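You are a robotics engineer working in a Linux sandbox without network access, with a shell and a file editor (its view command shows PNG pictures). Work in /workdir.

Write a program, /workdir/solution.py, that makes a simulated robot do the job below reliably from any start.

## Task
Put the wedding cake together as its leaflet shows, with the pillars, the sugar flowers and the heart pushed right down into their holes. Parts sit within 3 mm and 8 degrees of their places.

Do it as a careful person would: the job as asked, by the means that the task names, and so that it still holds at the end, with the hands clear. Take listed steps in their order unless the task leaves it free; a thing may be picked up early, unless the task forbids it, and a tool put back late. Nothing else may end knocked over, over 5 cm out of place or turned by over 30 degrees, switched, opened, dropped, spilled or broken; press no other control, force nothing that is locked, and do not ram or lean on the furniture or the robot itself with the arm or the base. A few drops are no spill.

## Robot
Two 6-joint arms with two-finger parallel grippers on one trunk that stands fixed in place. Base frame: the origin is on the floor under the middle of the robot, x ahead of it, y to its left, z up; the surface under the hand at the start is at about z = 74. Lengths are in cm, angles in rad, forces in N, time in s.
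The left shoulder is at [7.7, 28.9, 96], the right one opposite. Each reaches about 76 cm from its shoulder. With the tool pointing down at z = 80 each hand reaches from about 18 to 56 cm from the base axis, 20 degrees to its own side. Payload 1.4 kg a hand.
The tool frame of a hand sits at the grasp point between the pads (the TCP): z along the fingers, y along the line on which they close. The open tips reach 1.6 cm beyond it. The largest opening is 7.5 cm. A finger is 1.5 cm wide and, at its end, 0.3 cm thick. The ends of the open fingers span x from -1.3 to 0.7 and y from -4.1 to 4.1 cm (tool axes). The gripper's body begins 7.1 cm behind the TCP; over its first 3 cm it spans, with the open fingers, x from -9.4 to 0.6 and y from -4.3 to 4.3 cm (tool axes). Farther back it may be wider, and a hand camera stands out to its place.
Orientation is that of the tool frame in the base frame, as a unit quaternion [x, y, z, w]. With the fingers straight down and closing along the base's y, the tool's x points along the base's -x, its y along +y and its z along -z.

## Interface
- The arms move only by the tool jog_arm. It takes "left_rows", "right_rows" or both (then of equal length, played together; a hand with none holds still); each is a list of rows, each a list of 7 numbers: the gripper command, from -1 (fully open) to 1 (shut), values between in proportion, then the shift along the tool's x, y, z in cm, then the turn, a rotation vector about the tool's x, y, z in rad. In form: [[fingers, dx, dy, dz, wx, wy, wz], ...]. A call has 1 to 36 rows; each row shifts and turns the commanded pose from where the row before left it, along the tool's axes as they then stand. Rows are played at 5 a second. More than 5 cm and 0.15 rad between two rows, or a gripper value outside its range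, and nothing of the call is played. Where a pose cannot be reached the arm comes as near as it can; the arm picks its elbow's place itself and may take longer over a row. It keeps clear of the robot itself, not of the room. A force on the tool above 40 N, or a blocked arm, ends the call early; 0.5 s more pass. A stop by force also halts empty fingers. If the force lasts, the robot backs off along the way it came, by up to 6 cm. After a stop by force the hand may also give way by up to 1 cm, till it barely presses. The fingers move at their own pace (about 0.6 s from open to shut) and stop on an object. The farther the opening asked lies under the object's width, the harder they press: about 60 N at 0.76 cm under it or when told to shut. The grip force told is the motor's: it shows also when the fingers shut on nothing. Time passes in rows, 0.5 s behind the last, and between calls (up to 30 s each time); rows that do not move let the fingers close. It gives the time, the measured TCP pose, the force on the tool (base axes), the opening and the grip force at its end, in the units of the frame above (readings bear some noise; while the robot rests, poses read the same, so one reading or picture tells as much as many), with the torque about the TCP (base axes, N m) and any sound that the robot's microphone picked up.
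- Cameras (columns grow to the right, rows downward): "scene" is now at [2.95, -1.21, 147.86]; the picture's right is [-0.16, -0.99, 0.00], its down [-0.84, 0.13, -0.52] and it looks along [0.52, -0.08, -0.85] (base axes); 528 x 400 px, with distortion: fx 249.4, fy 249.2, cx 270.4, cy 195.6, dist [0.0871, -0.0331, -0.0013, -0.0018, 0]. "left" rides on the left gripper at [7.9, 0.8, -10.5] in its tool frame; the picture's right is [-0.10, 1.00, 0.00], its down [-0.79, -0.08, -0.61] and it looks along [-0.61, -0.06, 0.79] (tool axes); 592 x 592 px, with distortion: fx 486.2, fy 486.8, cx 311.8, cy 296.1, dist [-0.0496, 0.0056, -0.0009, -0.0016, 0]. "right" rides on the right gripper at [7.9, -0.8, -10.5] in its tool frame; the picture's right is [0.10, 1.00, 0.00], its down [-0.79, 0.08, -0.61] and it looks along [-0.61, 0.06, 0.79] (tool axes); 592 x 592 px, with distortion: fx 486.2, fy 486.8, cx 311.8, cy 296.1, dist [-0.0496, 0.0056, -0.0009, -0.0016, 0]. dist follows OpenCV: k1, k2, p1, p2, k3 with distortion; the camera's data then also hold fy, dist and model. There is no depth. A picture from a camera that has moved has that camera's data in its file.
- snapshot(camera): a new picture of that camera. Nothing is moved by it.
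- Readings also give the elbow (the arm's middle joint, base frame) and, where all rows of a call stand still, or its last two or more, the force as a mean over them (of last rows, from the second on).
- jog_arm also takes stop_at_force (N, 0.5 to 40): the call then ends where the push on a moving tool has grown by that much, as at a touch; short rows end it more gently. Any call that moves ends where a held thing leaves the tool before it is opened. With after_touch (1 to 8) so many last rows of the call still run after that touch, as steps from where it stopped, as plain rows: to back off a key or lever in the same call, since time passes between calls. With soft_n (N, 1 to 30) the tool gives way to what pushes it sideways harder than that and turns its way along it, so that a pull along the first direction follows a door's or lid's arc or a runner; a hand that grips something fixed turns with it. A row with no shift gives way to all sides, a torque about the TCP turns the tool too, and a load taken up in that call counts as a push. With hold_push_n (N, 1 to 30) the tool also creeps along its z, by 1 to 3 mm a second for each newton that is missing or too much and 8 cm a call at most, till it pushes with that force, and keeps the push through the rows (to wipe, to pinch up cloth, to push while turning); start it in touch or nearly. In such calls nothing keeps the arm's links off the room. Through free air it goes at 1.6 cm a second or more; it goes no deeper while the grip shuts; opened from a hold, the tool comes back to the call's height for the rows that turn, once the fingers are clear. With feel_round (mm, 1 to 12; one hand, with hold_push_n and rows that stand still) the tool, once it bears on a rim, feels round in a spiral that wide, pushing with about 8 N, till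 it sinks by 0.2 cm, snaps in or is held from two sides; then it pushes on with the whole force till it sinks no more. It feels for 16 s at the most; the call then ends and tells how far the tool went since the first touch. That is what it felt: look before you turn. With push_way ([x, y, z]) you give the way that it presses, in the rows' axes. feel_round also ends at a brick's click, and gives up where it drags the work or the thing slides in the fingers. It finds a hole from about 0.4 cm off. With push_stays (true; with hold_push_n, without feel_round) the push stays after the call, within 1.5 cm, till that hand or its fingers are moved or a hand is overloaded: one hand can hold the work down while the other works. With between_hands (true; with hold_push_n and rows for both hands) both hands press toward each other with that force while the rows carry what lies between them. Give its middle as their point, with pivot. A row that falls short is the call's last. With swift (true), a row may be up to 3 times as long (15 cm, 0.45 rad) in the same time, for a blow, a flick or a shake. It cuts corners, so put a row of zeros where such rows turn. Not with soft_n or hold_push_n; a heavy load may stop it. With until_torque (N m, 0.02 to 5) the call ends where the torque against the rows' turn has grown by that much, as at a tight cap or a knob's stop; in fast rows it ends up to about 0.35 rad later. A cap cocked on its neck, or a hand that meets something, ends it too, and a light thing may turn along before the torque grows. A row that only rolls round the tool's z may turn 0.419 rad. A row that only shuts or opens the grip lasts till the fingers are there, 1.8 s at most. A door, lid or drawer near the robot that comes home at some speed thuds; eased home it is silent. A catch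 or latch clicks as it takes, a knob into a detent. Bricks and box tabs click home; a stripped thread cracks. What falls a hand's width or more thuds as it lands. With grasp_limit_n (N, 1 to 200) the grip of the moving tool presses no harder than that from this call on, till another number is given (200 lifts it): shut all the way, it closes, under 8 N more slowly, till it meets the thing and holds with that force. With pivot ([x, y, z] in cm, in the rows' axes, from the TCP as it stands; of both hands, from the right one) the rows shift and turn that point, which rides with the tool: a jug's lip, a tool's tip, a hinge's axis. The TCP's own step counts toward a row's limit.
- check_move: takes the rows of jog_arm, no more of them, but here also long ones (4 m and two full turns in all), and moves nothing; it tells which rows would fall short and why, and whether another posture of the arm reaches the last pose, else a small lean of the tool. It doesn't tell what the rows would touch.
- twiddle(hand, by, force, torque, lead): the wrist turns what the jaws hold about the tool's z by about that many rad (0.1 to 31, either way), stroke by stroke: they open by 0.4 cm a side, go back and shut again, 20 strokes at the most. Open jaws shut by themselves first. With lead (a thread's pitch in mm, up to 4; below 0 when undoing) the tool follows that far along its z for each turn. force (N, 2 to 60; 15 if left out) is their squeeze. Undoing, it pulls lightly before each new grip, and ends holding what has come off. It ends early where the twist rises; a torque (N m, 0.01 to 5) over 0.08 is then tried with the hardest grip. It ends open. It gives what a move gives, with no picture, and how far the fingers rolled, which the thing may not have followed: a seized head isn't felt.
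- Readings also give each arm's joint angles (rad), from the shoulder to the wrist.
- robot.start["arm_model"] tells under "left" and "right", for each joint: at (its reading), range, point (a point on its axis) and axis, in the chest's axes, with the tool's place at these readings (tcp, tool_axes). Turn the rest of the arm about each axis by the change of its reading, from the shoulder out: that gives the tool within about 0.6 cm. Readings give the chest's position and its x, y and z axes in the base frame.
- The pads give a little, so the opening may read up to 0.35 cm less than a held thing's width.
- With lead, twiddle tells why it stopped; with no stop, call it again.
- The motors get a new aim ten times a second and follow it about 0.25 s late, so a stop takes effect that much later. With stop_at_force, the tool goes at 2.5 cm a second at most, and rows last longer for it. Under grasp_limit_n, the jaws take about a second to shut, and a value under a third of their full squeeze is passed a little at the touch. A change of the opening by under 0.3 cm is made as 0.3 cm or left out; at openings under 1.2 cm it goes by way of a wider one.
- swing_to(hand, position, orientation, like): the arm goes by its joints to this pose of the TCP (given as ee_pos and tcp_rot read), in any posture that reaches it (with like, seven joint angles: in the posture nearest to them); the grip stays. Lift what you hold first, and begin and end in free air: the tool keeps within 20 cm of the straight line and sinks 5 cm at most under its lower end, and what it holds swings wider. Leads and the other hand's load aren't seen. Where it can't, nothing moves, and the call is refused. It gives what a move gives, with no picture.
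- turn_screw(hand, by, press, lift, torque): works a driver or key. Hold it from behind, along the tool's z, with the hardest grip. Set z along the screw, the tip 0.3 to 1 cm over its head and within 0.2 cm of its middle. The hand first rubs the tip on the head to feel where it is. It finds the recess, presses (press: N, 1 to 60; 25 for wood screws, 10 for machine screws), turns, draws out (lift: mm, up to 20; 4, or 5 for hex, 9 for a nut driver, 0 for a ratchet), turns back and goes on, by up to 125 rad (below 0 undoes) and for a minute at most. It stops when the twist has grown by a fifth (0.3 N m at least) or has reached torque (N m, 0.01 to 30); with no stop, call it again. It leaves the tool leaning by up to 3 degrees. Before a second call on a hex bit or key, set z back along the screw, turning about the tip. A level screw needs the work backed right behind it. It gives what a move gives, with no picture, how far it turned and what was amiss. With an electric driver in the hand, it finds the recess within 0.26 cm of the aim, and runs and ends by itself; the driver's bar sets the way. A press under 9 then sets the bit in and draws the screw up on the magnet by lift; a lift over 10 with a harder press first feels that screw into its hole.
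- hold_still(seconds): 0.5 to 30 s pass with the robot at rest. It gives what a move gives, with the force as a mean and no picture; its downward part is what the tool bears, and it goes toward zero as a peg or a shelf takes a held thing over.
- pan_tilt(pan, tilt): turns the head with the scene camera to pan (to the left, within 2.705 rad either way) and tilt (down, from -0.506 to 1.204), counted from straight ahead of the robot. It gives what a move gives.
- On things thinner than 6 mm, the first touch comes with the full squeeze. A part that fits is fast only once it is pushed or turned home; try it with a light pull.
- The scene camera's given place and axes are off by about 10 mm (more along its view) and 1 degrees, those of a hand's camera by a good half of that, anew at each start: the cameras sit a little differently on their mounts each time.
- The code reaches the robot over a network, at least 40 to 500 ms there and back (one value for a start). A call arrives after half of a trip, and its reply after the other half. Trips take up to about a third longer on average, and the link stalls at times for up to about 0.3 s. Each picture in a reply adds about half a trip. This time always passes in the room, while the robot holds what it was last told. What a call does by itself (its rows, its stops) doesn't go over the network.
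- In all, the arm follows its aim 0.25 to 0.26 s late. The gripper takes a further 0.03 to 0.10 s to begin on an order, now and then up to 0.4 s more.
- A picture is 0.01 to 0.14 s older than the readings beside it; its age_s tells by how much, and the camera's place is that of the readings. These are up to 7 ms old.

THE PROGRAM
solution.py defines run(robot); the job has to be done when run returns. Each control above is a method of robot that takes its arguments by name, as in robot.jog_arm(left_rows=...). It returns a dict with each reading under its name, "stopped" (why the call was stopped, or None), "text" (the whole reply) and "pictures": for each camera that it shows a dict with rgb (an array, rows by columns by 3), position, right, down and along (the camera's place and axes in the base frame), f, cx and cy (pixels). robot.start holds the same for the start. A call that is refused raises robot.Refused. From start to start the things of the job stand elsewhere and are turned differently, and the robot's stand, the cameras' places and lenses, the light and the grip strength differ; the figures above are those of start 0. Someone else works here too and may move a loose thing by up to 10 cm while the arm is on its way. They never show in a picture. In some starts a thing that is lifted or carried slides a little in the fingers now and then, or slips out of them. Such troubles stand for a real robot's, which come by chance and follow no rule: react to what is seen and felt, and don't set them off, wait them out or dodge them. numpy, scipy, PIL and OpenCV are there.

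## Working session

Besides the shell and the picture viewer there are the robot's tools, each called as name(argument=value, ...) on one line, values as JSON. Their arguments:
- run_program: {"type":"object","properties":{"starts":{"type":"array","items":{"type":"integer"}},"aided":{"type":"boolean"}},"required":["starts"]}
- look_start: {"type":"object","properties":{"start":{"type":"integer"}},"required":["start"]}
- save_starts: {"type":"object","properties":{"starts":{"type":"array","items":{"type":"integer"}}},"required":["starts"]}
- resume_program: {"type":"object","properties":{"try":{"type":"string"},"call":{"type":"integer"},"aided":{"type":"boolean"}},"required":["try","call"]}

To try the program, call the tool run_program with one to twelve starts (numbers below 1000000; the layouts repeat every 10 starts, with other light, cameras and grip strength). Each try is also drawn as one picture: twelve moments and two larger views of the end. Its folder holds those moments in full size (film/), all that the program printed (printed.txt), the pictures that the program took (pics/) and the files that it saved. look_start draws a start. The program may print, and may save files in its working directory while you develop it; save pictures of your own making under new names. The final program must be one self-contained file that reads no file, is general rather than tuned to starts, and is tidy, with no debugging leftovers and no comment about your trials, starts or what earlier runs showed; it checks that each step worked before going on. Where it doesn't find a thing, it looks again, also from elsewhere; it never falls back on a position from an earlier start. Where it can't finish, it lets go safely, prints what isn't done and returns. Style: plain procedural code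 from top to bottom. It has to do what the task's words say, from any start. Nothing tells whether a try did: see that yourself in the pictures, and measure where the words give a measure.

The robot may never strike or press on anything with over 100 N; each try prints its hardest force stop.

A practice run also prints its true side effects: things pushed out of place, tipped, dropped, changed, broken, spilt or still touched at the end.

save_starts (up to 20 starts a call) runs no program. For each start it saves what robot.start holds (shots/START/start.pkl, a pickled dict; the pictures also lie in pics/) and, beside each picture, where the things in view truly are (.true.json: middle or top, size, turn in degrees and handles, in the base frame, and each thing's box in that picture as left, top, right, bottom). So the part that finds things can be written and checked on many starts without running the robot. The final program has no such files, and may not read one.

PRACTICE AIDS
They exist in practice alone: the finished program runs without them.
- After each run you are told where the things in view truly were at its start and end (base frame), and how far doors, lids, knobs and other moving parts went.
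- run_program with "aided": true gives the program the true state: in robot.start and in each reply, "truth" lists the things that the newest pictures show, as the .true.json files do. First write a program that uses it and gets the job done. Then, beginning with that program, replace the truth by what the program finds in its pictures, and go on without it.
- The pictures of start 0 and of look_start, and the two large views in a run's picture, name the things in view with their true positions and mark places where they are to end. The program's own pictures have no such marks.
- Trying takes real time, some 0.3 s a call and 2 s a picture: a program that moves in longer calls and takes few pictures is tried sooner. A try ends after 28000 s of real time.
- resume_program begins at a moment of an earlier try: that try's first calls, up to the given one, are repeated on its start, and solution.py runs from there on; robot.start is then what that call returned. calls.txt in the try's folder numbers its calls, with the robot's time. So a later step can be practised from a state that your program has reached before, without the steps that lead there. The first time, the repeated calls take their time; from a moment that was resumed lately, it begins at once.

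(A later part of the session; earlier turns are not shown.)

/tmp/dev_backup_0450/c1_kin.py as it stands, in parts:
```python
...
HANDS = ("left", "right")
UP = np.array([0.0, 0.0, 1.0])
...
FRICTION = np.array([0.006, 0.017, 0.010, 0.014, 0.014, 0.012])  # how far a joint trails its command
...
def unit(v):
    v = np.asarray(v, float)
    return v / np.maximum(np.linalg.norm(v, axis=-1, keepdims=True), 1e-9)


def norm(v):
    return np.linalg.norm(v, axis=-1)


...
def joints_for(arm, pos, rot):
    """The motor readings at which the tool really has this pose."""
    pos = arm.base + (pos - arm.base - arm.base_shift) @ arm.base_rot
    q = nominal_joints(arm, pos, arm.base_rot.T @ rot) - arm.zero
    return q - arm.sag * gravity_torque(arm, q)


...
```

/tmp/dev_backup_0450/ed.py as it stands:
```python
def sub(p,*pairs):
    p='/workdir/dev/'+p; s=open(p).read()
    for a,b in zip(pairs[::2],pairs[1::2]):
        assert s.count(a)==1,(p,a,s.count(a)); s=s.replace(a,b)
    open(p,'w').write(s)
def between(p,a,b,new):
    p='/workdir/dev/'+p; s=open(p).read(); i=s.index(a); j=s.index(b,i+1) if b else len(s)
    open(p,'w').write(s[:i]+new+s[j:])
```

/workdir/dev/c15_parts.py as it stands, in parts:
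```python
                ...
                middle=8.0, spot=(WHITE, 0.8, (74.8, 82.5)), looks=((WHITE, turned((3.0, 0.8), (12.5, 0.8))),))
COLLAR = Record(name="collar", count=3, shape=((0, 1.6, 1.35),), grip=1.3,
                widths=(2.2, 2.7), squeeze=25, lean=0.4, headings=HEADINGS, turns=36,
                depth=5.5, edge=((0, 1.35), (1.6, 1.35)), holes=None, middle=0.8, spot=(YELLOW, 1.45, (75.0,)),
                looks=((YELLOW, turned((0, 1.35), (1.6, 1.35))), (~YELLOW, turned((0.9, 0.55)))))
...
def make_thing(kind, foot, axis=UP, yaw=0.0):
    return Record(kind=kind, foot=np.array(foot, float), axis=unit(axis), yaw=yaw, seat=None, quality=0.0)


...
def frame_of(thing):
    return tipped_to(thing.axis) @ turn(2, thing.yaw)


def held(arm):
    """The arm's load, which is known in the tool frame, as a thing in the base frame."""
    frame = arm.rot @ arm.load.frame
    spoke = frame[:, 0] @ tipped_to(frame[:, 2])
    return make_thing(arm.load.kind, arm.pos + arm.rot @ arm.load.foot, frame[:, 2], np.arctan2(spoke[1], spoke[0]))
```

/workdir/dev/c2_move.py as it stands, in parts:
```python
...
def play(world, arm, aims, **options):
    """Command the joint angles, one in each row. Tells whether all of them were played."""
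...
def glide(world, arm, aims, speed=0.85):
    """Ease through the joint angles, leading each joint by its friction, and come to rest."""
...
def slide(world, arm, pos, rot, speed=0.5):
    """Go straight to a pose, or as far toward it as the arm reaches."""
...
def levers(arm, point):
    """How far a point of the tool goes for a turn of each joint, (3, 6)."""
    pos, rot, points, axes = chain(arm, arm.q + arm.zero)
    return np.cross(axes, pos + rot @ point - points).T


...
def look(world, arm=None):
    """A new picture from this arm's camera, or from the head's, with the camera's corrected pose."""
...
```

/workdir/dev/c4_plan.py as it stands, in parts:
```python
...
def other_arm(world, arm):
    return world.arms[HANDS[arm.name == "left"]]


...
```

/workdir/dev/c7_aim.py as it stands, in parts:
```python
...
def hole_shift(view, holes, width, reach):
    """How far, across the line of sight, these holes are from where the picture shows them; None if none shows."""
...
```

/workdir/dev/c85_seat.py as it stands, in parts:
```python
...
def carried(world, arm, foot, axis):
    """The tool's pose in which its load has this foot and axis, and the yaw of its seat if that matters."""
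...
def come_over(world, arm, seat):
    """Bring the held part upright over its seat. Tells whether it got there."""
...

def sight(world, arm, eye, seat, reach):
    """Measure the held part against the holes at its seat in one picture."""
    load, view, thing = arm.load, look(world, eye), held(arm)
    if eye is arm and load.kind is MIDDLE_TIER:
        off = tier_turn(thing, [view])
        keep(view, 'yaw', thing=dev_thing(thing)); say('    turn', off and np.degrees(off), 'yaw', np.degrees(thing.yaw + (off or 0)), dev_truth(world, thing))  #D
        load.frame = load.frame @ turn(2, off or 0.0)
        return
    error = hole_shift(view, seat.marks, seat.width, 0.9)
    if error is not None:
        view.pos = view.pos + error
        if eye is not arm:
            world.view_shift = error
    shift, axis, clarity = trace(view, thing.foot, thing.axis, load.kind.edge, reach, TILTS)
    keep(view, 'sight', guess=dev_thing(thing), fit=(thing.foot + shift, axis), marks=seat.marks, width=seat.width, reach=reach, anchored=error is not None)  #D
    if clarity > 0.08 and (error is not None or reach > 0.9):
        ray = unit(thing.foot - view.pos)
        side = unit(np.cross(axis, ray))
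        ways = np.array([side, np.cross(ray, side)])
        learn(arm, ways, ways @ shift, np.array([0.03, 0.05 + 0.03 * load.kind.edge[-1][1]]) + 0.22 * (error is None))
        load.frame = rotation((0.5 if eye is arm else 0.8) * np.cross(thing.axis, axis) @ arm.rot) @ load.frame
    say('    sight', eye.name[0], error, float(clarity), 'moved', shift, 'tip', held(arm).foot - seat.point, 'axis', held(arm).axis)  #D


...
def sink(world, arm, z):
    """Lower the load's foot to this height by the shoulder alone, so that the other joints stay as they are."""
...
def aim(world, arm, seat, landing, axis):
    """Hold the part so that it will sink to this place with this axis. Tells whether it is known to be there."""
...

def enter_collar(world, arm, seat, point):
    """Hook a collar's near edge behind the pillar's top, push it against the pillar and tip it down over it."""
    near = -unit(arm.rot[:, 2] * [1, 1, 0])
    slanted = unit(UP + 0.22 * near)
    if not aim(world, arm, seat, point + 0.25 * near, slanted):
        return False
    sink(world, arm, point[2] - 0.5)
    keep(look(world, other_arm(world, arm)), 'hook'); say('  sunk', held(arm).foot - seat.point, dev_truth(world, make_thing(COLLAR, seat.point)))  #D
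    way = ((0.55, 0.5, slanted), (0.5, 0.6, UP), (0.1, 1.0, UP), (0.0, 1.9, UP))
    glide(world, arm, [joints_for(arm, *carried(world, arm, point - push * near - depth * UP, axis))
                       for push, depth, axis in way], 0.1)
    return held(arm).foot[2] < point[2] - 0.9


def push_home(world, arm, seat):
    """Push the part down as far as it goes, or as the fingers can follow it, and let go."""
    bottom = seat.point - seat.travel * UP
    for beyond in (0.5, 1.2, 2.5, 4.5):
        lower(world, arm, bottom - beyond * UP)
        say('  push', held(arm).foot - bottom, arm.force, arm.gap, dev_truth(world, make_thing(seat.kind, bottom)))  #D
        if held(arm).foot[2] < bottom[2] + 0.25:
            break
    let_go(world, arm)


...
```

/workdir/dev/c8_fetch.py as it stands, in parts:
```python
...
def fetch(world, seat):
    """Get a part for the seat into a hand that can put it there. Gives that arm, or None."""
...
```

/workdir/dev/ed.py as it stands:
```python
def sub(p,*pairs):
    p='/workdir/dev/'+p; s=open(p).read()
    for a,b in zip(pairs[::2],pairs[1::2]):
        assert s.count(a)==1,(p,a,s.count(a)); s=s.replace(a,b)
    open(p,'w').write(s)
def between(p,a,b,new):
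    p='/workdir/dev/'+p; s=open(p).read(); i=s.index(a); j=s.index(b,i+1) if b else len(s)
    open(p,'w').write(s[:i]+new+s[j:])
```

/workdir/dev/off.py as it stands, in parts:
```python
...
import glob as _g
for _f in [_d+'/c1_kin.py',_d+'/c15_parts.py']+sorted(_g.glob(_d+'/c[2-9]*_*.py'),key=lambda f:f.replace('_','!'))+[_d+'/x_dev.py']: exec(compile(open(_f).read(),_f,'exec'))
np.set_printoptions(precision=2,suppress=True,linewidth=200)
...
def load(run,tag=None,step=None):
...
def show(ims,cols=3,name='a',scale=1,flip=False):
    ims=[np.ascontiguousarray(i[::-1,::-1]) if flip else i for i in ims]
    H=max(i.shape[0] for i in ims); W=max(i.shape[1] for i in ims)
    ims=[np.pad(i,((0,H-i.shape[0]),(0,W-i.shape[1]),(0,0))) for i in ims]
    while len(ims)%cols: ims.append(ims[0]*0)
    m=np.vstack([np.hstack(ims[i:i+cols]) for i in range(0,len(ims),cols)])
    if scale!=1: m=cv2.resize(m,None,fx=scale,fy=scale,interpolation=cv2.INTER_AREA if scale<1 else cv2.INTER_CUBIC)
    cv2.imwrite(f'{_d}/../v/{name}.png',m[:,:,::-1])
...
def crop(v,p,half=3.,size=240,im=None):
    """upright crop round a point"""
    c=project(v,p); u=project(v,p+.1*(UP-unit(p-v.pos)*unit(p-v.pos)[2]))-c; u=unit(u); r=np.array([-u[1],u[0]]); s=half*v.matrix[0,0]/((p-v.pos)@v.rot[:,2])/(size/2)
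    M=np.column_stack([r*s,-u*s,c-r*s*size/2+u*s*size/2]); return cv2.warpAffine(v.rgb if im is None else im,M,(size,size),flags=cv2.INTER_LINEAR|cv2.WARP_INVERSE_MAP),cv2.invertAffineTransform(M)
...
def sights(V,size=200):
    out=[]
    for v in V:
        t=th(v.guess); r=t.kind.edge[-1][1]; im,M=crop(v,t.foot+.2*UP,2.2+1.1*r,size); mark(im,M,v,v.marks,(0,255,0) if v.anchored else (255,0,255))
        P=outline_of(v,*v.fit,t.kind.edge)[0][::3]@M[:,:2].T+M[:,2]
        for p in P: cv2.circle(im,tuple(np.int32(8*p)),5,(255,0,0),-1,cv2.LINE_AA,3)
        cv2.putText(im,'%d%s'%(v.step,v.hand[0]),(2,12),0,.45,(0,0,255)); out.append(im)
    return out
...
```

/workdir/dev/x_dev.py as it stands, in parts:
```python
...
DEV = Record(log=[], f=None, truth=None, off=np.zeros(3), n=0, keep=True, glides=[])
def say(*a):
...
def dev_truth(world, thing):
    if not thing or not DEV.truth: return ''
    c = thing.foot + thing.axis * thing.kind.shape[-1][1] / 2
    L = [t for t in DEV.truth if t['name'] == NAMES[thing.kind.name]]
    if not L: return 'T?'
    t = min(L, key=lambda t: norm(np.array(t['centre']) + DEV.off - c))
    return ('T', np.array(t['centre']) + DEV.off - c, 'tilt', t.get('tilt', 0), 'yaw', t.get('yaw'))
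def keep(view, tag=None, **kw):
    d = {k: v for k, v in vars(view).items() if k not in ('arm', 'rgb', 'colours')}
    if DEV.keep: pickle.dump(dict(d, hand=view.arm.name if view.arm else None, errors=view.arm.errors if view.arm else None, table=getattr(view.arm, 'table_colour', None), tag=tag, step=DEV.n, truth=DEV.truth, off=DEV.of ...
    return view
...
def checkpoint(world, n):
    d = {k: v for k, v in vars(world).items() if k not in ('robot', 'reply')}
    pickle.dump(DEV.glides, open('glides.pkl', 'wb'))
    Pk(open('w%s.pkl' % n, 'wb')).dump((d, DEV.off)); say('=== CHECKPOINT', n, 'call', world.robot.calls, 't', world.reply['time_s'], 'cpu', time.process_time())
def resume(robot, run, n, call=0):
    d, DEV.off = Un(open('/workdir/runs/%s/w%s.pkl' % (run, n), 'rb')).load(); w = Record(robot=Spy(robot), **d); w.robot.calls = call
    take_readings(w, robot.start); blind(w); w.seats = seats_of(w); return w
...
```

```bash
cd /workdir; W=230 dev/lg | grep -v "last look\|at grip"
```

```text
=== CHECKPOINT 4 call 294 t 519.50 cpu 0.59
FETCH collar [49.39 -4.79 87.70] left:[-9.20 -9.00 2.00 1.90 1.70 1.60 1.00 .60] right:[-9.20 2.10 2.00 1.90 1.70 1.60 .90 .70]
  inspect right (collar [27.48 3.50 74.04] [.00 .00 1.00] 0.00 0.78) was [27.61 3.82 74.80] (T [.31 .18 -.04] tilt 0 yaw -63.00)
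  plan 4.29 True right t 542.70
  lifted gap 2.61 lean 0.35 pinch [-.02 .00 1.11] (T [.31 .04 -.02] tilt 1 yaw -63.00)
  over (2.12 30.33) t 567.10
    sight r [.38 -.12 .36] 0.23 moved [.37 -.10 .42] tip [.12 -.06 1.46] axis [-.17 -.11 .98]
  watch ([.52 -.76 -.40] 23.69 2.36) t 575.70
    sight l [-.16 -.19 .13] 0.17 moved [-.33 -.06 -.35] tip [-.18 -.25 1.30] axis [-.17 -.11 .98]
   aim 0 miss [-.12 -.22 .00] twist [-.00 -.01 -.00] doubt 0.03 (T [-.08 .11 -.18] tilt 11 yaw -92.00)
    sight r [.28 -.17 .21] 0.20 moved [.05 .03 .10] tip [-.11 -.04 1.39] axis [-.18 -.12 .98]
    sight l [-.16 -.19 .13] 0.16 moved [-.02 .09 -.21] tip [-.11 -.03 1.31] axis [-.17 -.11 .98]
   aim 1 miss [-.05 .00 .00] twist [-.01 -.01 -.00] doubt 0.03 (T [-.06 .10 -.19] tilt 12 yaw -92.00)
  sunk [-.25 -.12 .32] (T [-.40 -.13 .00] tilt 10 yaw -92.00)
  TAP 0 [.01 -.16 -1.74] IN 2.61 [.70 -.50 -.40] t 587.30 (T [-.10 .14 -.26] tilt 1 yaw -93.00)
  push [.15 -.06 .12] [-.80 -.80 1.10] 2.61 (T [.00 .07 -.20] tilt 1 yaw -93.00)
  quality 0.49 1.00
  SITS [.03 -.11 .16] (T [.00 -.23 .00] tilt 0 yaw -93.00)
RESULT 4 collar True
=== CHECKPOINT 5 call 326 t 593.50 cpu 7.53
FETCH collar [42.47 -.85 87.70] left:[1.80 2.10 2.00 1.90 1.70 1.60 1.40 1.30] right:[1.90 2.00 2.00 1.80 1.70 1.50 1.30 1.20]
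  inspect left (collar [26.88 -13.12 74.03] [.00 .00 1.00] 0.00 0.77) was [26.97 -13.09 74.78] (T [.10 .01 -.03] tilt 0 yaw -153.00)
  plan 4.28 True left t 615.80
  lifted gap 2.61 lean 0.35 pinch [-.15 -.00 1.15] (T [-.02 -.08 .01] tilt 1 yaw -153.00)
  over (2.11 -39.67) t 639.90
    sight l [.00 .02 -.02] 0.18 moved [.01 -.05 .08] tip [-.11 -.10 1.50] axis [-.16 .13 .98]
  watch ([.79 .50 -.36] 22.71 2.29) t 648.00
    sight r [-.16 .09 -.23] 0.18 moved [-.03 .08 .05] tip [-.20 -.02 1.54] axis [-.16 .13 .98]
   aim 0 miss [-.16 -.05 .14] twist [-.01 -.01 .00] doubt 0.04 (T [.05 -.06 -.03] tilt 12 yaw -133.00)
    sight l [.12 -.01 .17] 0.14 moved [.11 .00 .16] tip [-.06 .06 1.15] axis [-.16 .12 .98]
    sight r [-.15 .08 -.23] 0.14 moved [-.02 -.01 -.06] tip [-.06 .06 1.13] axis [-.16 .12 .98]
   aim 1 miss [.01 .01 .00] twist [-.01 -.01 -.00] doubt 0.03 (T [.11 -.03 -.11] tilt 11 yaw -132.00)
  sunk [-.18 .21 -.02] (T [-.28 .23 -.10] tilt 10 yaw -132.00)
  TAP 0 [.16 -.14 -1.08] IN 2.61 [1.50 -1.30 2.60] t 659.60 (T [.08 -.04 -.02] tilt 1 yaw -133.00)
  push [.10 -.17 .10] [-2.40 2.30 .30] 2.61 (T [.12 -.07 .10] tilt 2 yaw -133.00)
  quality 0.48 1.00
  SITS [.02 .08 .09] (T [.02 .03 .00] tilt 0 yaw -132.00)
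RESULT 5 collar True
=== CHECKPOINT 6 call 358 t 666.00 cpu 14.21
FETCH collar [42.51 -8.82 87.70] left:[-9.20 1.80 2.00 1.80 1.70 1.50 1.30 1.20] right:[1.90 2.10 2.00 1.90 1.70 1.60 1.50 1.30]
  inspect left (collar [36.64 24.07 74.10] [.00 .00 1.00] 0.00 0.72) was [36.72 24.13 74.77] (T [.25 -.19 -.10] tilt 0 yaw -106.00)
  plan 4.17 True left t 683.60
  lifted gap 2.58 lean 0.52 pinch [.19 .00 1.22] (T [.18 -.12 -.21] tilt 0 yaw -106.00)
  over (2.09 -39.67) t 707.80
    sight l [.02 .02 .00] 0.18 moved [.04 .01 .08] tip [-.11 .25 1.32] axis [-.16 .13 .98]
  watch ([.42 .82 -.38] 25.07 2.22) t 715.40
    sight r [.08 -.04 -.01] 0.15 moved [.11 -.08 -.06] tip [-.01 .14 1.29] axis [-.17 .13 .98]
   aim 0 miss [.08 .10 .00] twist [-.01 .00 -.00] doubt 0.04 (T [.02 .05 .02] tilt 11 yaw -135.00)
    sight l [-.06 -.06 -.01] 0.16 moved [-.08 -.08 -.00] tip [-.05 -.06 1.32] axis [-.17 .13 .98]
    sight r [.08 -.05 -.01] 0.13 moved [-.03 .02 .01] tip [-.07 -.05 1.32] axis [-.17 .13 .98]
   aim 1 miss [.01 -.08 .00] twist [-.00 .01 -.00] doubt 0.03 (T [-.01 .04 -.00] tilt 11 yaw -135.00)
  sunk [-.18 .16 .07] (T [-.42 .20 .10] tilt 10 yaw -135.00)
  TAP 0 [.73 -1.05 -.39] out 2.58 [1.60 -2.00 3.00] t 729.70 (T [-.12 .12 .09] tilt 19 yaw -140.00)
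    sight l [.06 .08 -.04] 0.13 moved [.19 .10 .22] tip [.03 .14 1.38] axis [-.15 .13 .98]
    sight r [.01 -.01 -.02] 0.10 moved [-.38 .11 -.21] tip [-.25 .41 1.32] axis [-.03 .08 1.00]
   aim 0 miss [-.18 .36 .00] twist [-.07 -.13 .00] doubt 0.03 (T [-.04 -.07 -.11] tilt 10 yaw -140.00)
    sight l [-.10 -.09 -.06] 0.12 moved [-.17 -.20 .06] tip [-.17 .09 .89] axis [-.18 .11 .98]
    sight r [-.14 .11 .06] 0.13 moved [-.27 .07 -.16] tip [-.38 .27 .83] axis [-.10 .07 .99]
   aim 1 miss [-.26 .19 .00] twist [-.07 -.06 -.00] doubt 0.03 (T [.14 -.23 -.12] tilt 5 yaw -139.00)
    sight l None 0.16 moved [.10 .09 .08] tip [-.17 .22 .55] axis [-.16 .13 .98]
    sight r [.78 -.42 -.09] 0.08 moved [-.10 .17 .29] tip [-.17 .22 .55] axis [-.16 .13 .98]
  watch ([.42 .82 -.40] 24.31 2.40) t 745.40
    sight r [.84 -.46 -.14] 0.10 moved [-.04 .18 .36] tip [-.23 .37 .77] axis [-.18 .14 .97]
  watch ([-.41 .81 -.43] 21.06 2.23) t 750.40
    sight r [.19 .15 .11] 0.16 moved [.24 -.07 -.35] tip [-.13 .50 .54] axis [-.18 .14 .97]
   aim 2 miss [-.02 .42 -.26] twist [-.00 .02 -.00] doubt 0.05 (T [.05 -.41 -.12] tilt 5 yaw -139.00)
    sight l [-.05 -.05 -.02] 0.15 moved [-.10 -.12 .06] tip [-.17 -.09 1.13] axis [-.20 .15 .97]
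    sight r [-.01 -.04 -.07] 0.16 moved [.04 -.16 -.36] tip [-.18 -.12 1.03] axis [-.18 .16 .97]
   aim 3 miss [-.08 -.18 .00] twist [.02 .01 .00] doubt 0.05 (T [.20 -.31 -.11] tilt 5 yaw -140.00)
    sight l [-.01 -.00 -.01] 0.14 moved [.04 .01 .16] tip [-.16 .21 .94] axis [-.19 .13 .97]
    sight r [-.04 -.05 -.06] 0.16 moved [.03 -.13 -.29] tip [-.17 .19 .87] axis [-.16 .14 .98]
   aim 4 miss [-.06 .12 .00] twist [.00 .00 .00] doubt 0.06 (T [.28 -.31 -.05] tilt 5 yaw -139.00)
    sight l [-.03 -.02 -.06] 0.15 moved [.04 .02 .13] tip [-.05 .10 1.04] axis [-.19 .13 .97]
    sight r [-.01 -.05 -.07] 0.16 moved [.02 -.11 -.25] tip [-.06 .08 .97] axis [-.17 .14 .98]
   aim 5 miss [.05 .02 .00] twist [-.00 .01 -.00] doubt 0.06 (T [.27 -.20 -.05] tilt 5 yaw -139.00)
  sunk [-.16 .14 .26] (T [-.02 -.00 .20] tilt 5 yaw -139.00)
  TAP 1 [.46 -.80 -.21] out 2.55 [1.30 -.90 3.40] t 773.50 (T [.25 -.23 .01] tilt 10 yaw -141.00)
    sight l [.03 .04 -.04] 0.14 moved [.06 .02 .25] tip [.07 .05 1.42] axis [-.18 .11 .98]
  watch ([.44 .85 -.29] 21.14 2.24) t 783.00
    sight r [.12 -.05 .01] 0.15 moved [.03 -.11 -.33] tip [.09 .02 1.25] axis [-.08 .06 1.00]
   aim 0 miss [.17 .13 .00] twist [-.08 -.09 -.00] doubt 0.04 (T [.05 -.07 -.14] tilt 4 yaw -141.00)
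    sight l None 0.16 moved [-.04 -.04 .08] tip [-.09 .15 .85] axis [-.16 .13 .98]
    sight r [.08 -.03 .03] 0.15 moved [-.06 -.03 -.18] tip [-.13 .14 .72] axis [-.11 .11 .99]
  watch ([-.12 .91 -.39] 23.73 1.92) t 793.00
    sight r [-.07 -.01 .00] 0.13 moved [-.04 -.03 -.07] tip [-.18 .07 .72] axis [-.13 .10 .99]
   aim 1 miss [-.07 .15 -.08] twist [-.03 -.04 -.00] doubt 0.06 (T [.06 -.06 -.01] tilt 6 yaw -140.00)
    sight l None 0.17 moved [.06 .06 .18] tip [-.06 -.10 1.12] axis [-.14 .12 .98]
    sight r [-.00 -.00 -.01] 0.15 moved [.01 -.01 -.02] tip [-.05 -.10 1.11] axis [-.15 .11 .98]
   aim 2 miss [.04 .01 .00] twist [-.02 -.02 -.00] doubt 0.07 (T [.04 -.10 .11] tilt 6 yaw -140.00)
  sunk [-.14 .03 .08] (T [-.22 -.00 .10] tilt 5 yaw -141.00)
  TAP 2 [.35 -.82 -.21] out 2.55 [-.40 1.10 1.80] t 806.00 (T [.15 -.10 .21] tilt 4 yaw -141.00)
    sight l None 0.18 moved [.05 .05 .19] tip [-.16 .16 1.28] axis [-.16 .13 .98]
    sight r [-.01 .01 .02] 0.18 moved [.18 .02 -.02] tip [.02 .18 1.27] axis [-.15 .13 .98]
  watch ([.75 .50 -.44] 25.55 2.04) t 816.00
    sight r [.04 -.05 .02] 0.13 moved [.01 .04 .06] tip [-.00 .23 1.27] axis [-.13 .10 .99]
   aim 0 miss [-.03 .03 .00] twist [-.03 -.03 -.00] doubt 0.04 (T [-.01 -.01 .04] tilt 7 yaw -141.00)
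  sunk [-.16 .30 .21] (T [-.22 .40 .20] tilt 6 yaw -141.00)
  TAP 3 [.49 -.52 -.15] out 2.55 [-.90 -.50 .50] t 825.60 (T [-.08 -.11 .15] tilt 3 yaw -142.00)
    sight l None 0.19 moved [-.05 -.04 .15] tip [-.20 .20 1.35] axis [-.15 .13 .98]
  watch ([.30 .87 -.39] 21.22 2.61) t 832.50
    sight r [.09 -.04 -.02] 0.15 moved [-.04 -.01 -.07] tip [-.24 .20 1.30] axis [-.15 .13 .98]
  watch ([-.26 .89 -.37] 20.89 2.12) t 837.70
    sight r [.09 .04 .04] 0.18 moved [-.05 -.01 .00] tip [-.27 .13 1.34] axis [-.16 .12 .98]
   aim 0 miss [.02 .13 .00] twist [-.02 -.01 -.00] doubt 0.07 (T [-.03 -.03 .08] tilt 9 yaw -142.00)
    sight l None 0.19 moved [.01 .02 .15] tip [-.36 .14 1.19] axis [-.15 .12 .98]
    sight r [.09 .04 .04] 0.18 moved [-.11 -.03 .00] tip [-.43 .08 1.20] axis [-.15 .12 .98]
   aim 1 miss [-.12 .07 .00] twist [-.02 -.01 -.00] doubt 0.07 (T [-.07 -.08 .01] tilt 8 yaw -142.00)
    sight l None 0.19 moved [.07 .09 .18] tip [-.34 -.01 1.34] axis [-.16 .13 .98]
    sight r [.09 .04 .04] 0.18 moved [-.06 -.02 -.00] tip [-.38 -.03 1.34] axis [-.15 .13 .98]
   aim 2 miss [-.08 -.03 .00] twist [-.01 -.02 .00] doubt 0.08 (T [-.03 -.08 .07] tilt 9 yaw -142.00)
  sunk [-.48 .11 .09] (T [-.62 .20 .10] tilt 8 yaw -142.00)
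  TAP 4 [.09 -.68 -.18] out 2.55 [-1.20 .50 1.70] t 854.80 (T [.11 .06 .18] tilt 3 yaw -143.00)
    sight l None 0.18 moved [.09 .11 .19] tip [-.06 -.21 1.33] axis [-.16 .14 .98]
    sight r [.09 .04 .04] 0.18 moved [.11 .03 .01] tip [.05 -.18 1.34] axis [-.15 .14 .98]
  watch ([.66 .62 -.42] 22.63 2.28) t 865.30
    sight r [.13 -.13 .01] 0.14 moved [-.00 .02 .02] tip [.07 -.14 1.37] axis [-.15 .13 .98]
   aim 0 miss [-.06 -.05 .00] twist [-.01 -.02 .00] doubt 0.04 (T [-.08 .03 .05] tilt 8 yaw -143.00)
  sunk [-.08 -.01 .01] (T [-.22 .20 .00] tilt 7 yaw -143.00)
  TAP 5 [.58 -.75 -.18] out 2.55 [-1.10 .30 .80] t 874.80 (T [.03 .02 .18] tilt 3 yaw -144.00)
    sight l None 0.18 moved [.02 .03 .13] tip [-.10 .34 1.40] axis [-.15 .14 .98]
  watch ([.30 .87 -.39] 20.02 2.69) t 881.50
    sight r [.13 -.08 -.07] 0.17 moved [-.02 -.02 -.08] tip [-.12 .34 1.33] axis [-.16 .14 .98]
  watch ([-.34 .85 -.41] 19.79 2.27) t 886.90
    sight r [.17 -.00 -.15] 0.19 moved [-.00 -.00 -.01] tip [-.14 .36 1.32] axis [-.17 .14 .98]
   aim 0 miss [.01 .05 .00] twist [-.01 .01 -.00] doubt 0.06 (T [-.05 .03 .10] tilt 9 yaw -144.00)
  sunk [-.33 .44 .11] (T [-.42 .60 .20] tilt 8 yaw -144.00)
  TAP 6 [.25 -.42 -.26] out 2.55 [.00 .50 1.40] t 896.10 (T [.06 .10 .26] tilt 3 yaw -144.00)
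    sight l None 0.18 moved [.04 .06 .24] tip [-.20 -.10 1.40] axis [-.15 .14 .98]
    sight r [.14 -.00 -.13] 0.19 moved [.09 .05 .04] tip [-.11 -.05 1.44] axis [-.15 .14 .98]
  watch ([.55 .73 -.41] 21.64 2.38) t 905.40
    sight r [.08 -.05 .02] 0.15 moved [-.04 .05 .03] tip [-.15 .00 1.46] axis [-.14 .13 .98]
   aim 0 miss [.06 .22 .06] twist [-.02 -.02 .00] doubt 0.04 (T [-.06 -.01 .06] tilt 8 yaw -144.00)
    sight l None 0.18 moved [-.05 -.03 .19] tip [-.21 -.16 1.22] axis [-.13 .13 .98]
    sight r [.09 -.05 .02] 0.14 moved [-.01 -.01 -.03] tip [-.21 -.16 1.21] axis [-.13 .13 .98]
   aim 1 miss [.00 .05 .00] twist [-.02 -.03 .00] doubt 0.06 (T [-.11 -.05 .00] tilt 8 yaw -144.00)
  sunk [-.35 -.05 .12] (T [-.52 -.00 .20] tilt 7 yaw -145.00)
  TAP 7 [.28 -.62 -.19] out 2.55 [-1.50 1.80 3.00] t 917.40 (T [-.08 -.10 .19] tilt 3 yaw -145.00)
RESULT 6 collar False
```

```bash
cd /workdir; dev/o <<'E'
V=load('036_start32','sight')
A=[v for v in V if v.step==4][:4]+[v for v in V if v.step==6][:14]
H=load('036_start32','hook')
hs=[crop(v,np.array(p),3.5,220)[0] for v,p in zip(H,([49.39,-4.79,88],[42.47,-.85,88],*[[42.51,-8.82,88]]*4))]
show(sights(A,220)+hs,6)
E
```

```text
(no output)
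```

View /workdir/v/a.png

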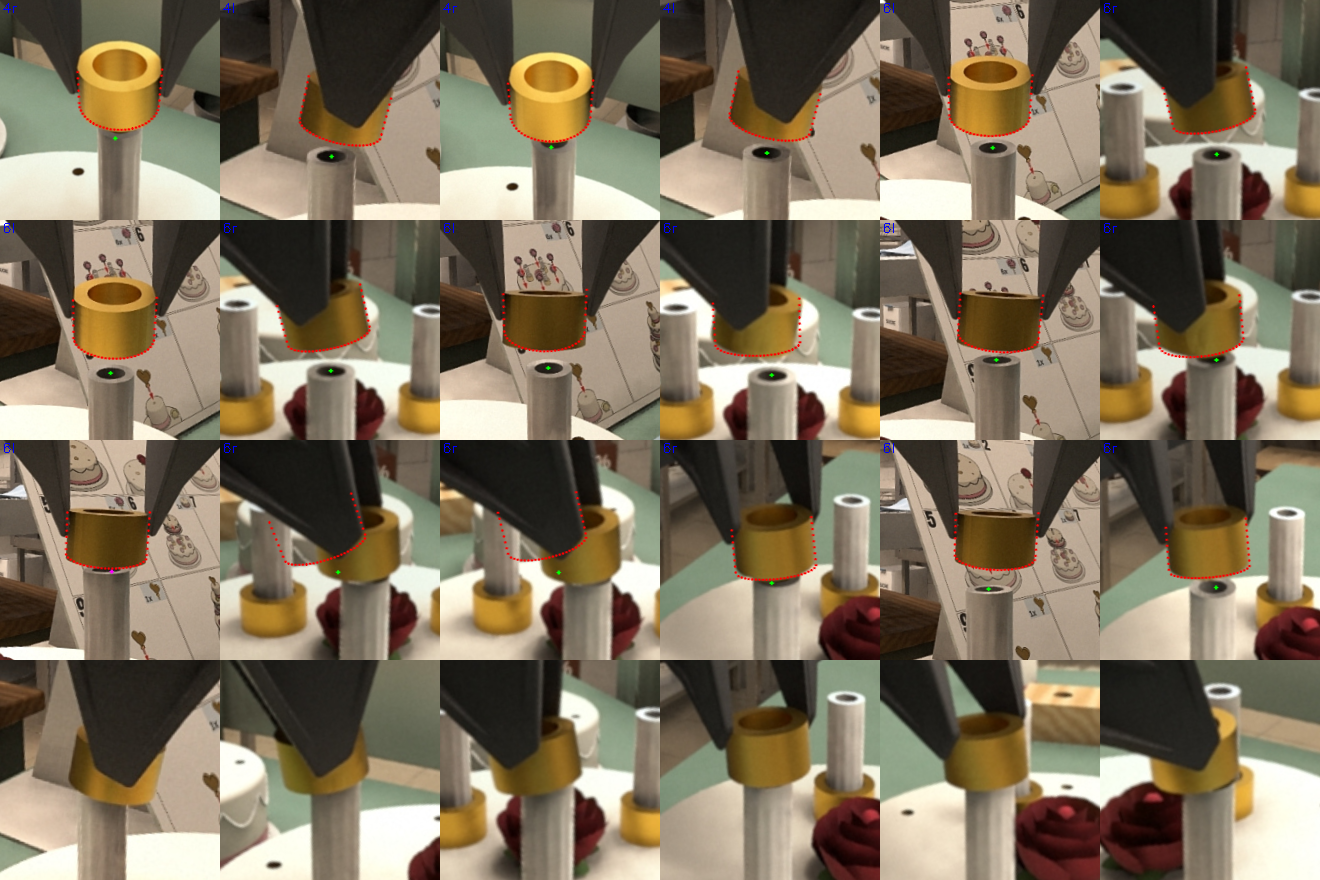

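```bash
cd /workdir; python3 - <<'E'
exec(open('/workdir/dev/ed.py').read())
sub('c15_parts.py','shape=((0, 1.6, 1.35),), grip=1.3,','shape=((0, 1.6, 1.35),), grip=1.1,','widths=(2.2, 2.7), squeeze=25','widths=(2.2, 2.7), squeeze=40')
sub('c85_seat.py','''    error = hole_shift(view, seat.marks, seat.width, 0.9)
    if error is not None:
        view.pos = view.pos + error
        if eye is not arm:
            world.view_shift = error
''','''    error = None if eye is arm else world.view_shift
    if error is None:
        error = hole_shift(view, [mark for mark in seat.marks if not hides(thing, view, mark)], seat.width, 0.9)
    if error is not None:
        view.pos = view.pos + error
        if eye is not arm:
            world.view_shift = error
''','''def sight(world''','''def hides(thing, view, point):
    """Whether the thing's lower end comes between the camera and the point."""
    height, radius = thing.kind.edge[-1]
    local = (point + np.outer(np.arange(0, 15, 0.2), unit(view.pos - point)) - thing.foot) @ frame_of(thing)
    return ((norm(local[:, :2]) < radius) & (local[:, 2] > thing.kind.edge[0][0] - 0.15) & (local[:, 2] < height)).any()


def sight(world''')
between('c85_seat.py','def enter_collar','def push_home','''def enter_collar(world, arm, seat, point):
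    """Hook a collar's low edge beside the pillar's top, swing it against the pillar and tip it down over it."""
    low = arm.side * unit(levers(arm, arm.load.foot)[:, 0])
    slanted = unit(UP + 0.25 * low)
    if not aim(world, arm, seat, point + 0.3 * low, slanted):
        return False
    T = lambda s: say('  ', s, held(arm).foot - seat.point, arm.force, dev_truth(world, make_thing(COLLAR, seat.point)))  #D
    sink(world, arm, point[2] - 0.5)
    keep(look(world, other_arm(world, arm)), 'hook'); T('sunk')  #D
    lever = levers(arm, arm.load.foot)
    swing, drop = -arm.side * (0.9 / norm(lever[:, 0]) + FRICTION[0]), -0.7 / lever[2, 1] + FRICTION[1]
    shares = np.clip(np.arange(1, 10)[:, None] / [4, 3] - [0, 1.5], 0, 1)
    play(world, arm, arm.q + shares * [swing, drop] @ np.eye(2, 6))
    keep(look(world, other_arm(world, arm)), 'hook'); T('shoved')  #D
    glide(world, arm, [joints_for(arm, *carried(world, arm, point - push * low - depth * UP, axis))
                       for push, depth, axis in ((0.4, 0.7, slanted), (0.3, 1.1, UP), (0.0, 1.5, UP))], 0.15)
    keep(look(world, other_arm(world, arm)), 'hook'); T('tipped')  #D
    return held(arm).foot[2] < point[2] - 0.7


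''')
E
cat > dev/e32.py <<'E'
def run(robot):
    w = resume(robot, '036_start32', 6, 358); seat = w.seats[6]; DEV.n = 6
    arm = fetch(w, seat); come_over(w, arm, seat); checkpoint(w, 61)
    out = unit(arm.rot[:, 2] * [1, 1, 0]); low = arm.side * unit(levers(arm, arm.load.foot)[:, 0])
    for a, b in ((0, 0), (.2, 0), (-.2, 0), (0, .2), (0, -.2), (.35, 0), (-.35, 0), (0, 0)):
        ok = enter_collar(w, arm, seat, seat.point + a * out + b * low); say('TRY', (a, b), ok, arm.gap)
        slide(w, arm, arm.pos + (seat.point[2] + 1.2 - held(arm).foot[2]) * UP, arm.rot, .2)
E
./mk dev/e32.py
```

```text
(no output)
```

resume_program(try="036_start32", call=358, aided=true)

```text
start 32: the program ran to its end; ended at 950 s after 171 calls; force stops 0; side effects: cake collar3 is still touched; picture: runs/037_start32/film.png
truly, at the start (base frame, cm): bottom cake tier middle [45.5, -5.0, 78.1], turned -90.0 degrees; middle cake tier middle [54.3, 17.5, 78.7], turned -75.0 degrees; top cake tier middle [39.0, 44.4, 76.6], turned -39.0 degrees; cake pillar middle [44.7, 33.6, 80.7], turned -94.0 degrees; pillar collar middle [28.5, 3.5, 74.8], turned -63.0 degrees; cake pillar middle [50.7, 33.1, 80.7], turned -94.0 degrees; pillar collar middle [27.7, -13.3, 74.8], turned -153.0 degrees; cake pillar middle [56.7, 32.7, 80.7], turned -94.0 degrees; pillar collar middle [37.6, 23.7, 74.8], turned -106.0 degrees; sugar rose middle [28.5, -42.4, 76.2], turned -42.0 degrees; sugar rose middle [51.3, -49.3, 76.2], turned 26.0 degrees; sugar rose middle [29.4, -50.6, 76.1], turned -25.0 degrees; sugar rose middle [26.7, -19.2, 76.2], turned -113.0 degrees; sugar rose middle [43.6, -55.1, 75.3], turned -152.0 degrees; sugar rose middle [43.8, -49.7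, 76.2], turned 21.0 degrees; sugar rosebud middle [27.0, -37.7, 76.0], turned 91.0 degrees
truly, at the end (base frame, cm): bottom cake tier middle [45.5, -5.0, 78.1], turned -90.0 degrees; middle cake tier middle [54.3, 17.5, 78.7], turned -75.0 degrees; cake pillar middle [50.1, -5.1, 81.4], turned -122.0 degrees; pillar collar middle [50.1, -5.1, 83.0], turned -93.0 degrees; cake pillar middle [43.2, -1.0, 81.4], turned -146.0 degrees; pillar collar middle [43.2, -1.1, 83.0], turned -132.0 degrees; cake pillar middle [43.2, -8.9, 81.4], turned -147.0 degrees; pillar collar middle [43.1, -9.1, 88.5], turned -172.0 degrees; sugar rose middle [28.5, -42.4, 76.2], turned -42.0 degrees; sugar rose middle [51.3, -49.3, 76.2], turned 26.0 degrees; sugar rose middle [29.4, -50.6, 76.1], turned -25.0 degrees; sugar rose middle [26.7, -19.2, 76.2], turned -113.0 degrees; sugar rose middle [43.6, -55.1, 75.3], turned -152.0 degrees; sugar rose middle [43.8, -49.7, 76.2], turned 21.0 degrees; sugar rosebud middle [27.0, -37.7, 76.0], turned 91.0 degrees; sugar rosebud middle [49.7, -30.9, 76.0], turned -165.0 degrees
```

```bash
cd /workdir; W=150 dev/lg 0 "TRY|sunk|shoved|tipped|lifted|CRASH|!!|CHECK|Error"
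```

```text
  lifted gap 2.58 lean 0.52 pinch [-.34 .00 .98] (T [.20 -.20 -.26] tilt 0 yaw -106.00)
=== CHECKPOINT 61 call 377 t 708.60 cpu 3.07
   sunk [.15 .30 -.02] [-3.90 3.60 -.60] (T [.28 .40 .00] tilt 14 yaw -165.00)
   shoved [-.31 -.14 -.10] [-2.70 1.40 .00] (T [-.12 -.00 -.10] tilt 14 yaw -166.00)
   tipped [.01 .02 -1.73] [.10 -.20 -1.00] (T [-.12 -.00 -1.80] tilt 1 yaw -166.00)
TRY (0 0) True 2.58
   sunk [.30 .07 .20] [1.70 -.40 .30] (T [.48 .10 .20] tilt 13 yaw -166.00)
   shoved [-.11 -.33 .16] [-1.50 1.70 1.90] (T [.08 -.20 .20] tilt 13 yaw -166.00)
   tipped [.52 -.97 -.19] [3.40 -1.80 5.00] (T [.48 -1.00 -.10] tilt 2 yaw -167.00)
TRY (0.20 0) False 2.58
   sunk [.07 .34 -.05] [.00 1.50 -.10] (T [.18 .40 .00] tilt 11 yaw -167.00)
   shoved [-.32 -.06 -.09] [-.20 .30 1.50] (T [-.12 -.00 .00] tilt 11 yaw -168.00)
   tipped [-.08 .23 -2.39] [2.40 -2.40 -.90] (T [-.22 -.00 -2.40] tilt 2 yaw -168.00)
TRY (-0.20 0) True 2.58
   sunk [.41 .41 .23] [-1.50 1.80 -.10] (T [.58 .50 .30] tilt 11 yaw -167.00)
   shoved [-.17 -.11 .12] [-1.60 2.00 .10] (T [-.02 -.00 .20] tilt 11 yaw -168.00)
   tipped [.46 -.50 -.16] [-.50 .10 4.30] (T [.28 -.60 -.10] tilt 3 yaw -168.00)
TRY (0 0.20) False 2.58
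   sunk [.17 .17 .28] [-3.40 2.10 -.60] (T [.28 .30 .30] tilt 11 yaw -168.00)
   shoved [-.38 -.33 .18] [-3.50 2.60 .70] (T [-.22 -.20 .20] tilt 11 yaw -168.00)
   tipped [.27 -.92 -.16] [-.60 .10 4.30] (T [.08 -.90 -.10] tilt 2 yaw -169.00)
TRY (0 -0.20) False 2.58
   sunk [.39 -.08 .18] [-2.50 .60 -.60] (T [.48 -.00 .20] tilt 12 yaw -169.00)
   shoved [.04 -.65 .18] [1.00 -.20 1.50] (T [.18 -.50 .20] tilt 12 yaw -169.00)
   tipped [.78 -1.22 -.12] [.70 -.30 3.50] (T [.58 -1.20 -.10] tilt 3 yaw -171.00)
TRY (0.35 0) False 2.58
   sunk [.17 .63 .04] [-1.90 1.00 .40] (T [.28 .70 .00] tilt 12 yaw -171.00)
   shoved [-.09 .19 .02] [-3.70 2.60 2.10] (T [.08 .40 .10] tilt 12 yaw -171.00)
   tipped [.09 .30 -1.97] [2.20 -2.60 -.20] (T [-.12 .20 -2.00] tilt 2 yaw -171.00)
TRY (-0.35 0) True 2.58
   sunk [.20 .34 -.12] [-4.20 3.00 -1.30] (T [.38 .30 -.10] tilt 13 yaw -172.00)
   shoved [-.31 -.11 -.33] [-2.20 1.70 .80] (T [-.02 -.10 -.30] tilt 13 yaw -172.00)
   tipped [.09 -.14 -1.18] [1.50 -1.60 2.70] (T [.08 -.30 -1.10] tilt 1 yaw -172.00)
TRY (0 0) True 2.58
```

```bash
cd /workdir; dev/o <<'E'
G=pickle.load(open('runs/036_start32/glides.pkl','rb'))+pickle.load(open('runs/037_start32/glides.pkl','rb'))
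print(len(G))
for hand in HANDS:
  for nm,f in (('fast',lambda s:s>.6),('slow',lambda s:.2<s<.6)):
    g=[x for x in G if x[0]==hand and f(x[1])]
    lead=np.array([x[5] for x in g]); err=np.array([x[6] for x in g])*1000
    print(hand,nm,len(g))
    for j in range(6):
        p=lead[:,j]>.9; n=lead[:,j]<-.9
        print('  j',j,'pos n%d short %.1f+-%.1f'%(p.sum(),err[p,j].mean(),err[p,j].std()),' neg n%d short %.1f+-%.1f'%(n.sum(),-err[n,j].mean(),err[n,j].std()), 'stiction',g[-1][7][j].round(3))
E
grep -n "sunk" runs/035_start32/log.txt
```

```text
37
left fast 12
  j 0 pos n6 short -0.0+-1.9  neg n5 short -0.1+-2.0 stiction 0.006
  j 1 pos n11 short 9.1+-8.3  neg n1 short -8.7+-0.0 stiction 0.032
  j 2 pos n3 short -1.5+-2.8  neg n8 short 10.3+-5.9 stiction 0.01
  j 3 pos n6 short -0.1+-4.9  neg n6 short 5.5+-2.9 stiction 0.027
  j 4 pos n7 short 1.7+-3.9  neg n4 short 0.4+-2.8 stiction 0.016
  j 5 pos n6 short 2.6+-6.4  neg n6 short 1.5+-4.5 stiction 0.012
left slow 8
  j 0 pos n0 short nan+-nan  neg n0 short nan+-nan stiction 0.006
  j 1 pos n4 short 10.7+-2.0  neg n4 short 4.7+-7.7 stiction 0.032
  j 2 pos n1 short 7.5+-0.0  neg n7 short 6.7+-4.5 stiction 0.01
  j 3 pos n3 short -5.8+-2.1  neg n5 short 3.7+-7.3 stiction 0.027
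  j 4 pos n0 short nan+-nan  neg n0 short nan+-nan stiction 0.016
  j 5 pos n0 short nan+-nan  neg n0 short nan+-nan stiction 0.012
right fast 8
  j 0 pos n3 short -5.2+-2.2  neg n5 short 1.1+-3.4 stiction 0.006
  j 1 pos n7 short 6.0+-3.8  neg n1 short -16.2+-0.0 stiction 0.025
  j 2 pos n3 short -4.7+-2.2  neg n5 short 9.1+-4.7 stiction 0.01
  j 3 pos n5 short 1.5+-4.5  neg n3 short 2.8+-3.7 stiction 0.021
  j 4 pos n2 short -9.8+-0.2  neg n4 short -2.9+-4.9 stiction 0.013
  j 5 pos n3 short -4.6+-2.9  neg n4 short -0.4+-5.2 stiction 0.012
right slow 5
  j 0 pos n0 short nan+-nan  neg n0 short nan+-nan stiction 0.006
  j 1 pos n2 short 6.4+-0.4  neg n3 short 9.1+-2.6 stiction 0.025
  j 2 pos n1 short 1.6+-0.0  neg n4 short 10.6+-2.0 stiction 0.01
  j 3 pos n2 short 7.0+-3.8  neg n3 short 1.5+-2.4 stiction 0.021
  j 4 pos n0 short nan+-nan  neg n1 short -3.1+-0.0 stiction 0.013
  j 5 pos n0 short nan+-nan  neg n1 short -2.1+-0.0 stiction 0.012
20:  sunk [-.09 -.05 -.16]
42:  sunk [-.18 .10 .30]
66:  sunk [-.15 .13 -.16]
94:  sunk [-.11 .06 .05]<string>:10: RuntimeWarning: Mean of empty slice.
numpy/_core/_methods.py:144: RuntimeWarning: invalid value encountered in scalar divide
  ret = ret.dtype.type(ret / rcount)
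numpy/_core/_methods.py:222: RuntimeWarning: Degrees of freedom <= 0 for slice
  ret = _var(a, axis=axis, dtype=dtype, out=out, ddof=ddof,
numpy/_core/_methods.py:180: RuntimeWarning: invalid value encountered in divide
  arrmean = um.true_divide(arrmean, div, out=arrmean,
numpy/_core/_methods.py:214: RuntimeWarning: invalid value encountered in scalar divide
  ret = ret.dtype.type(ret / rcount)
```

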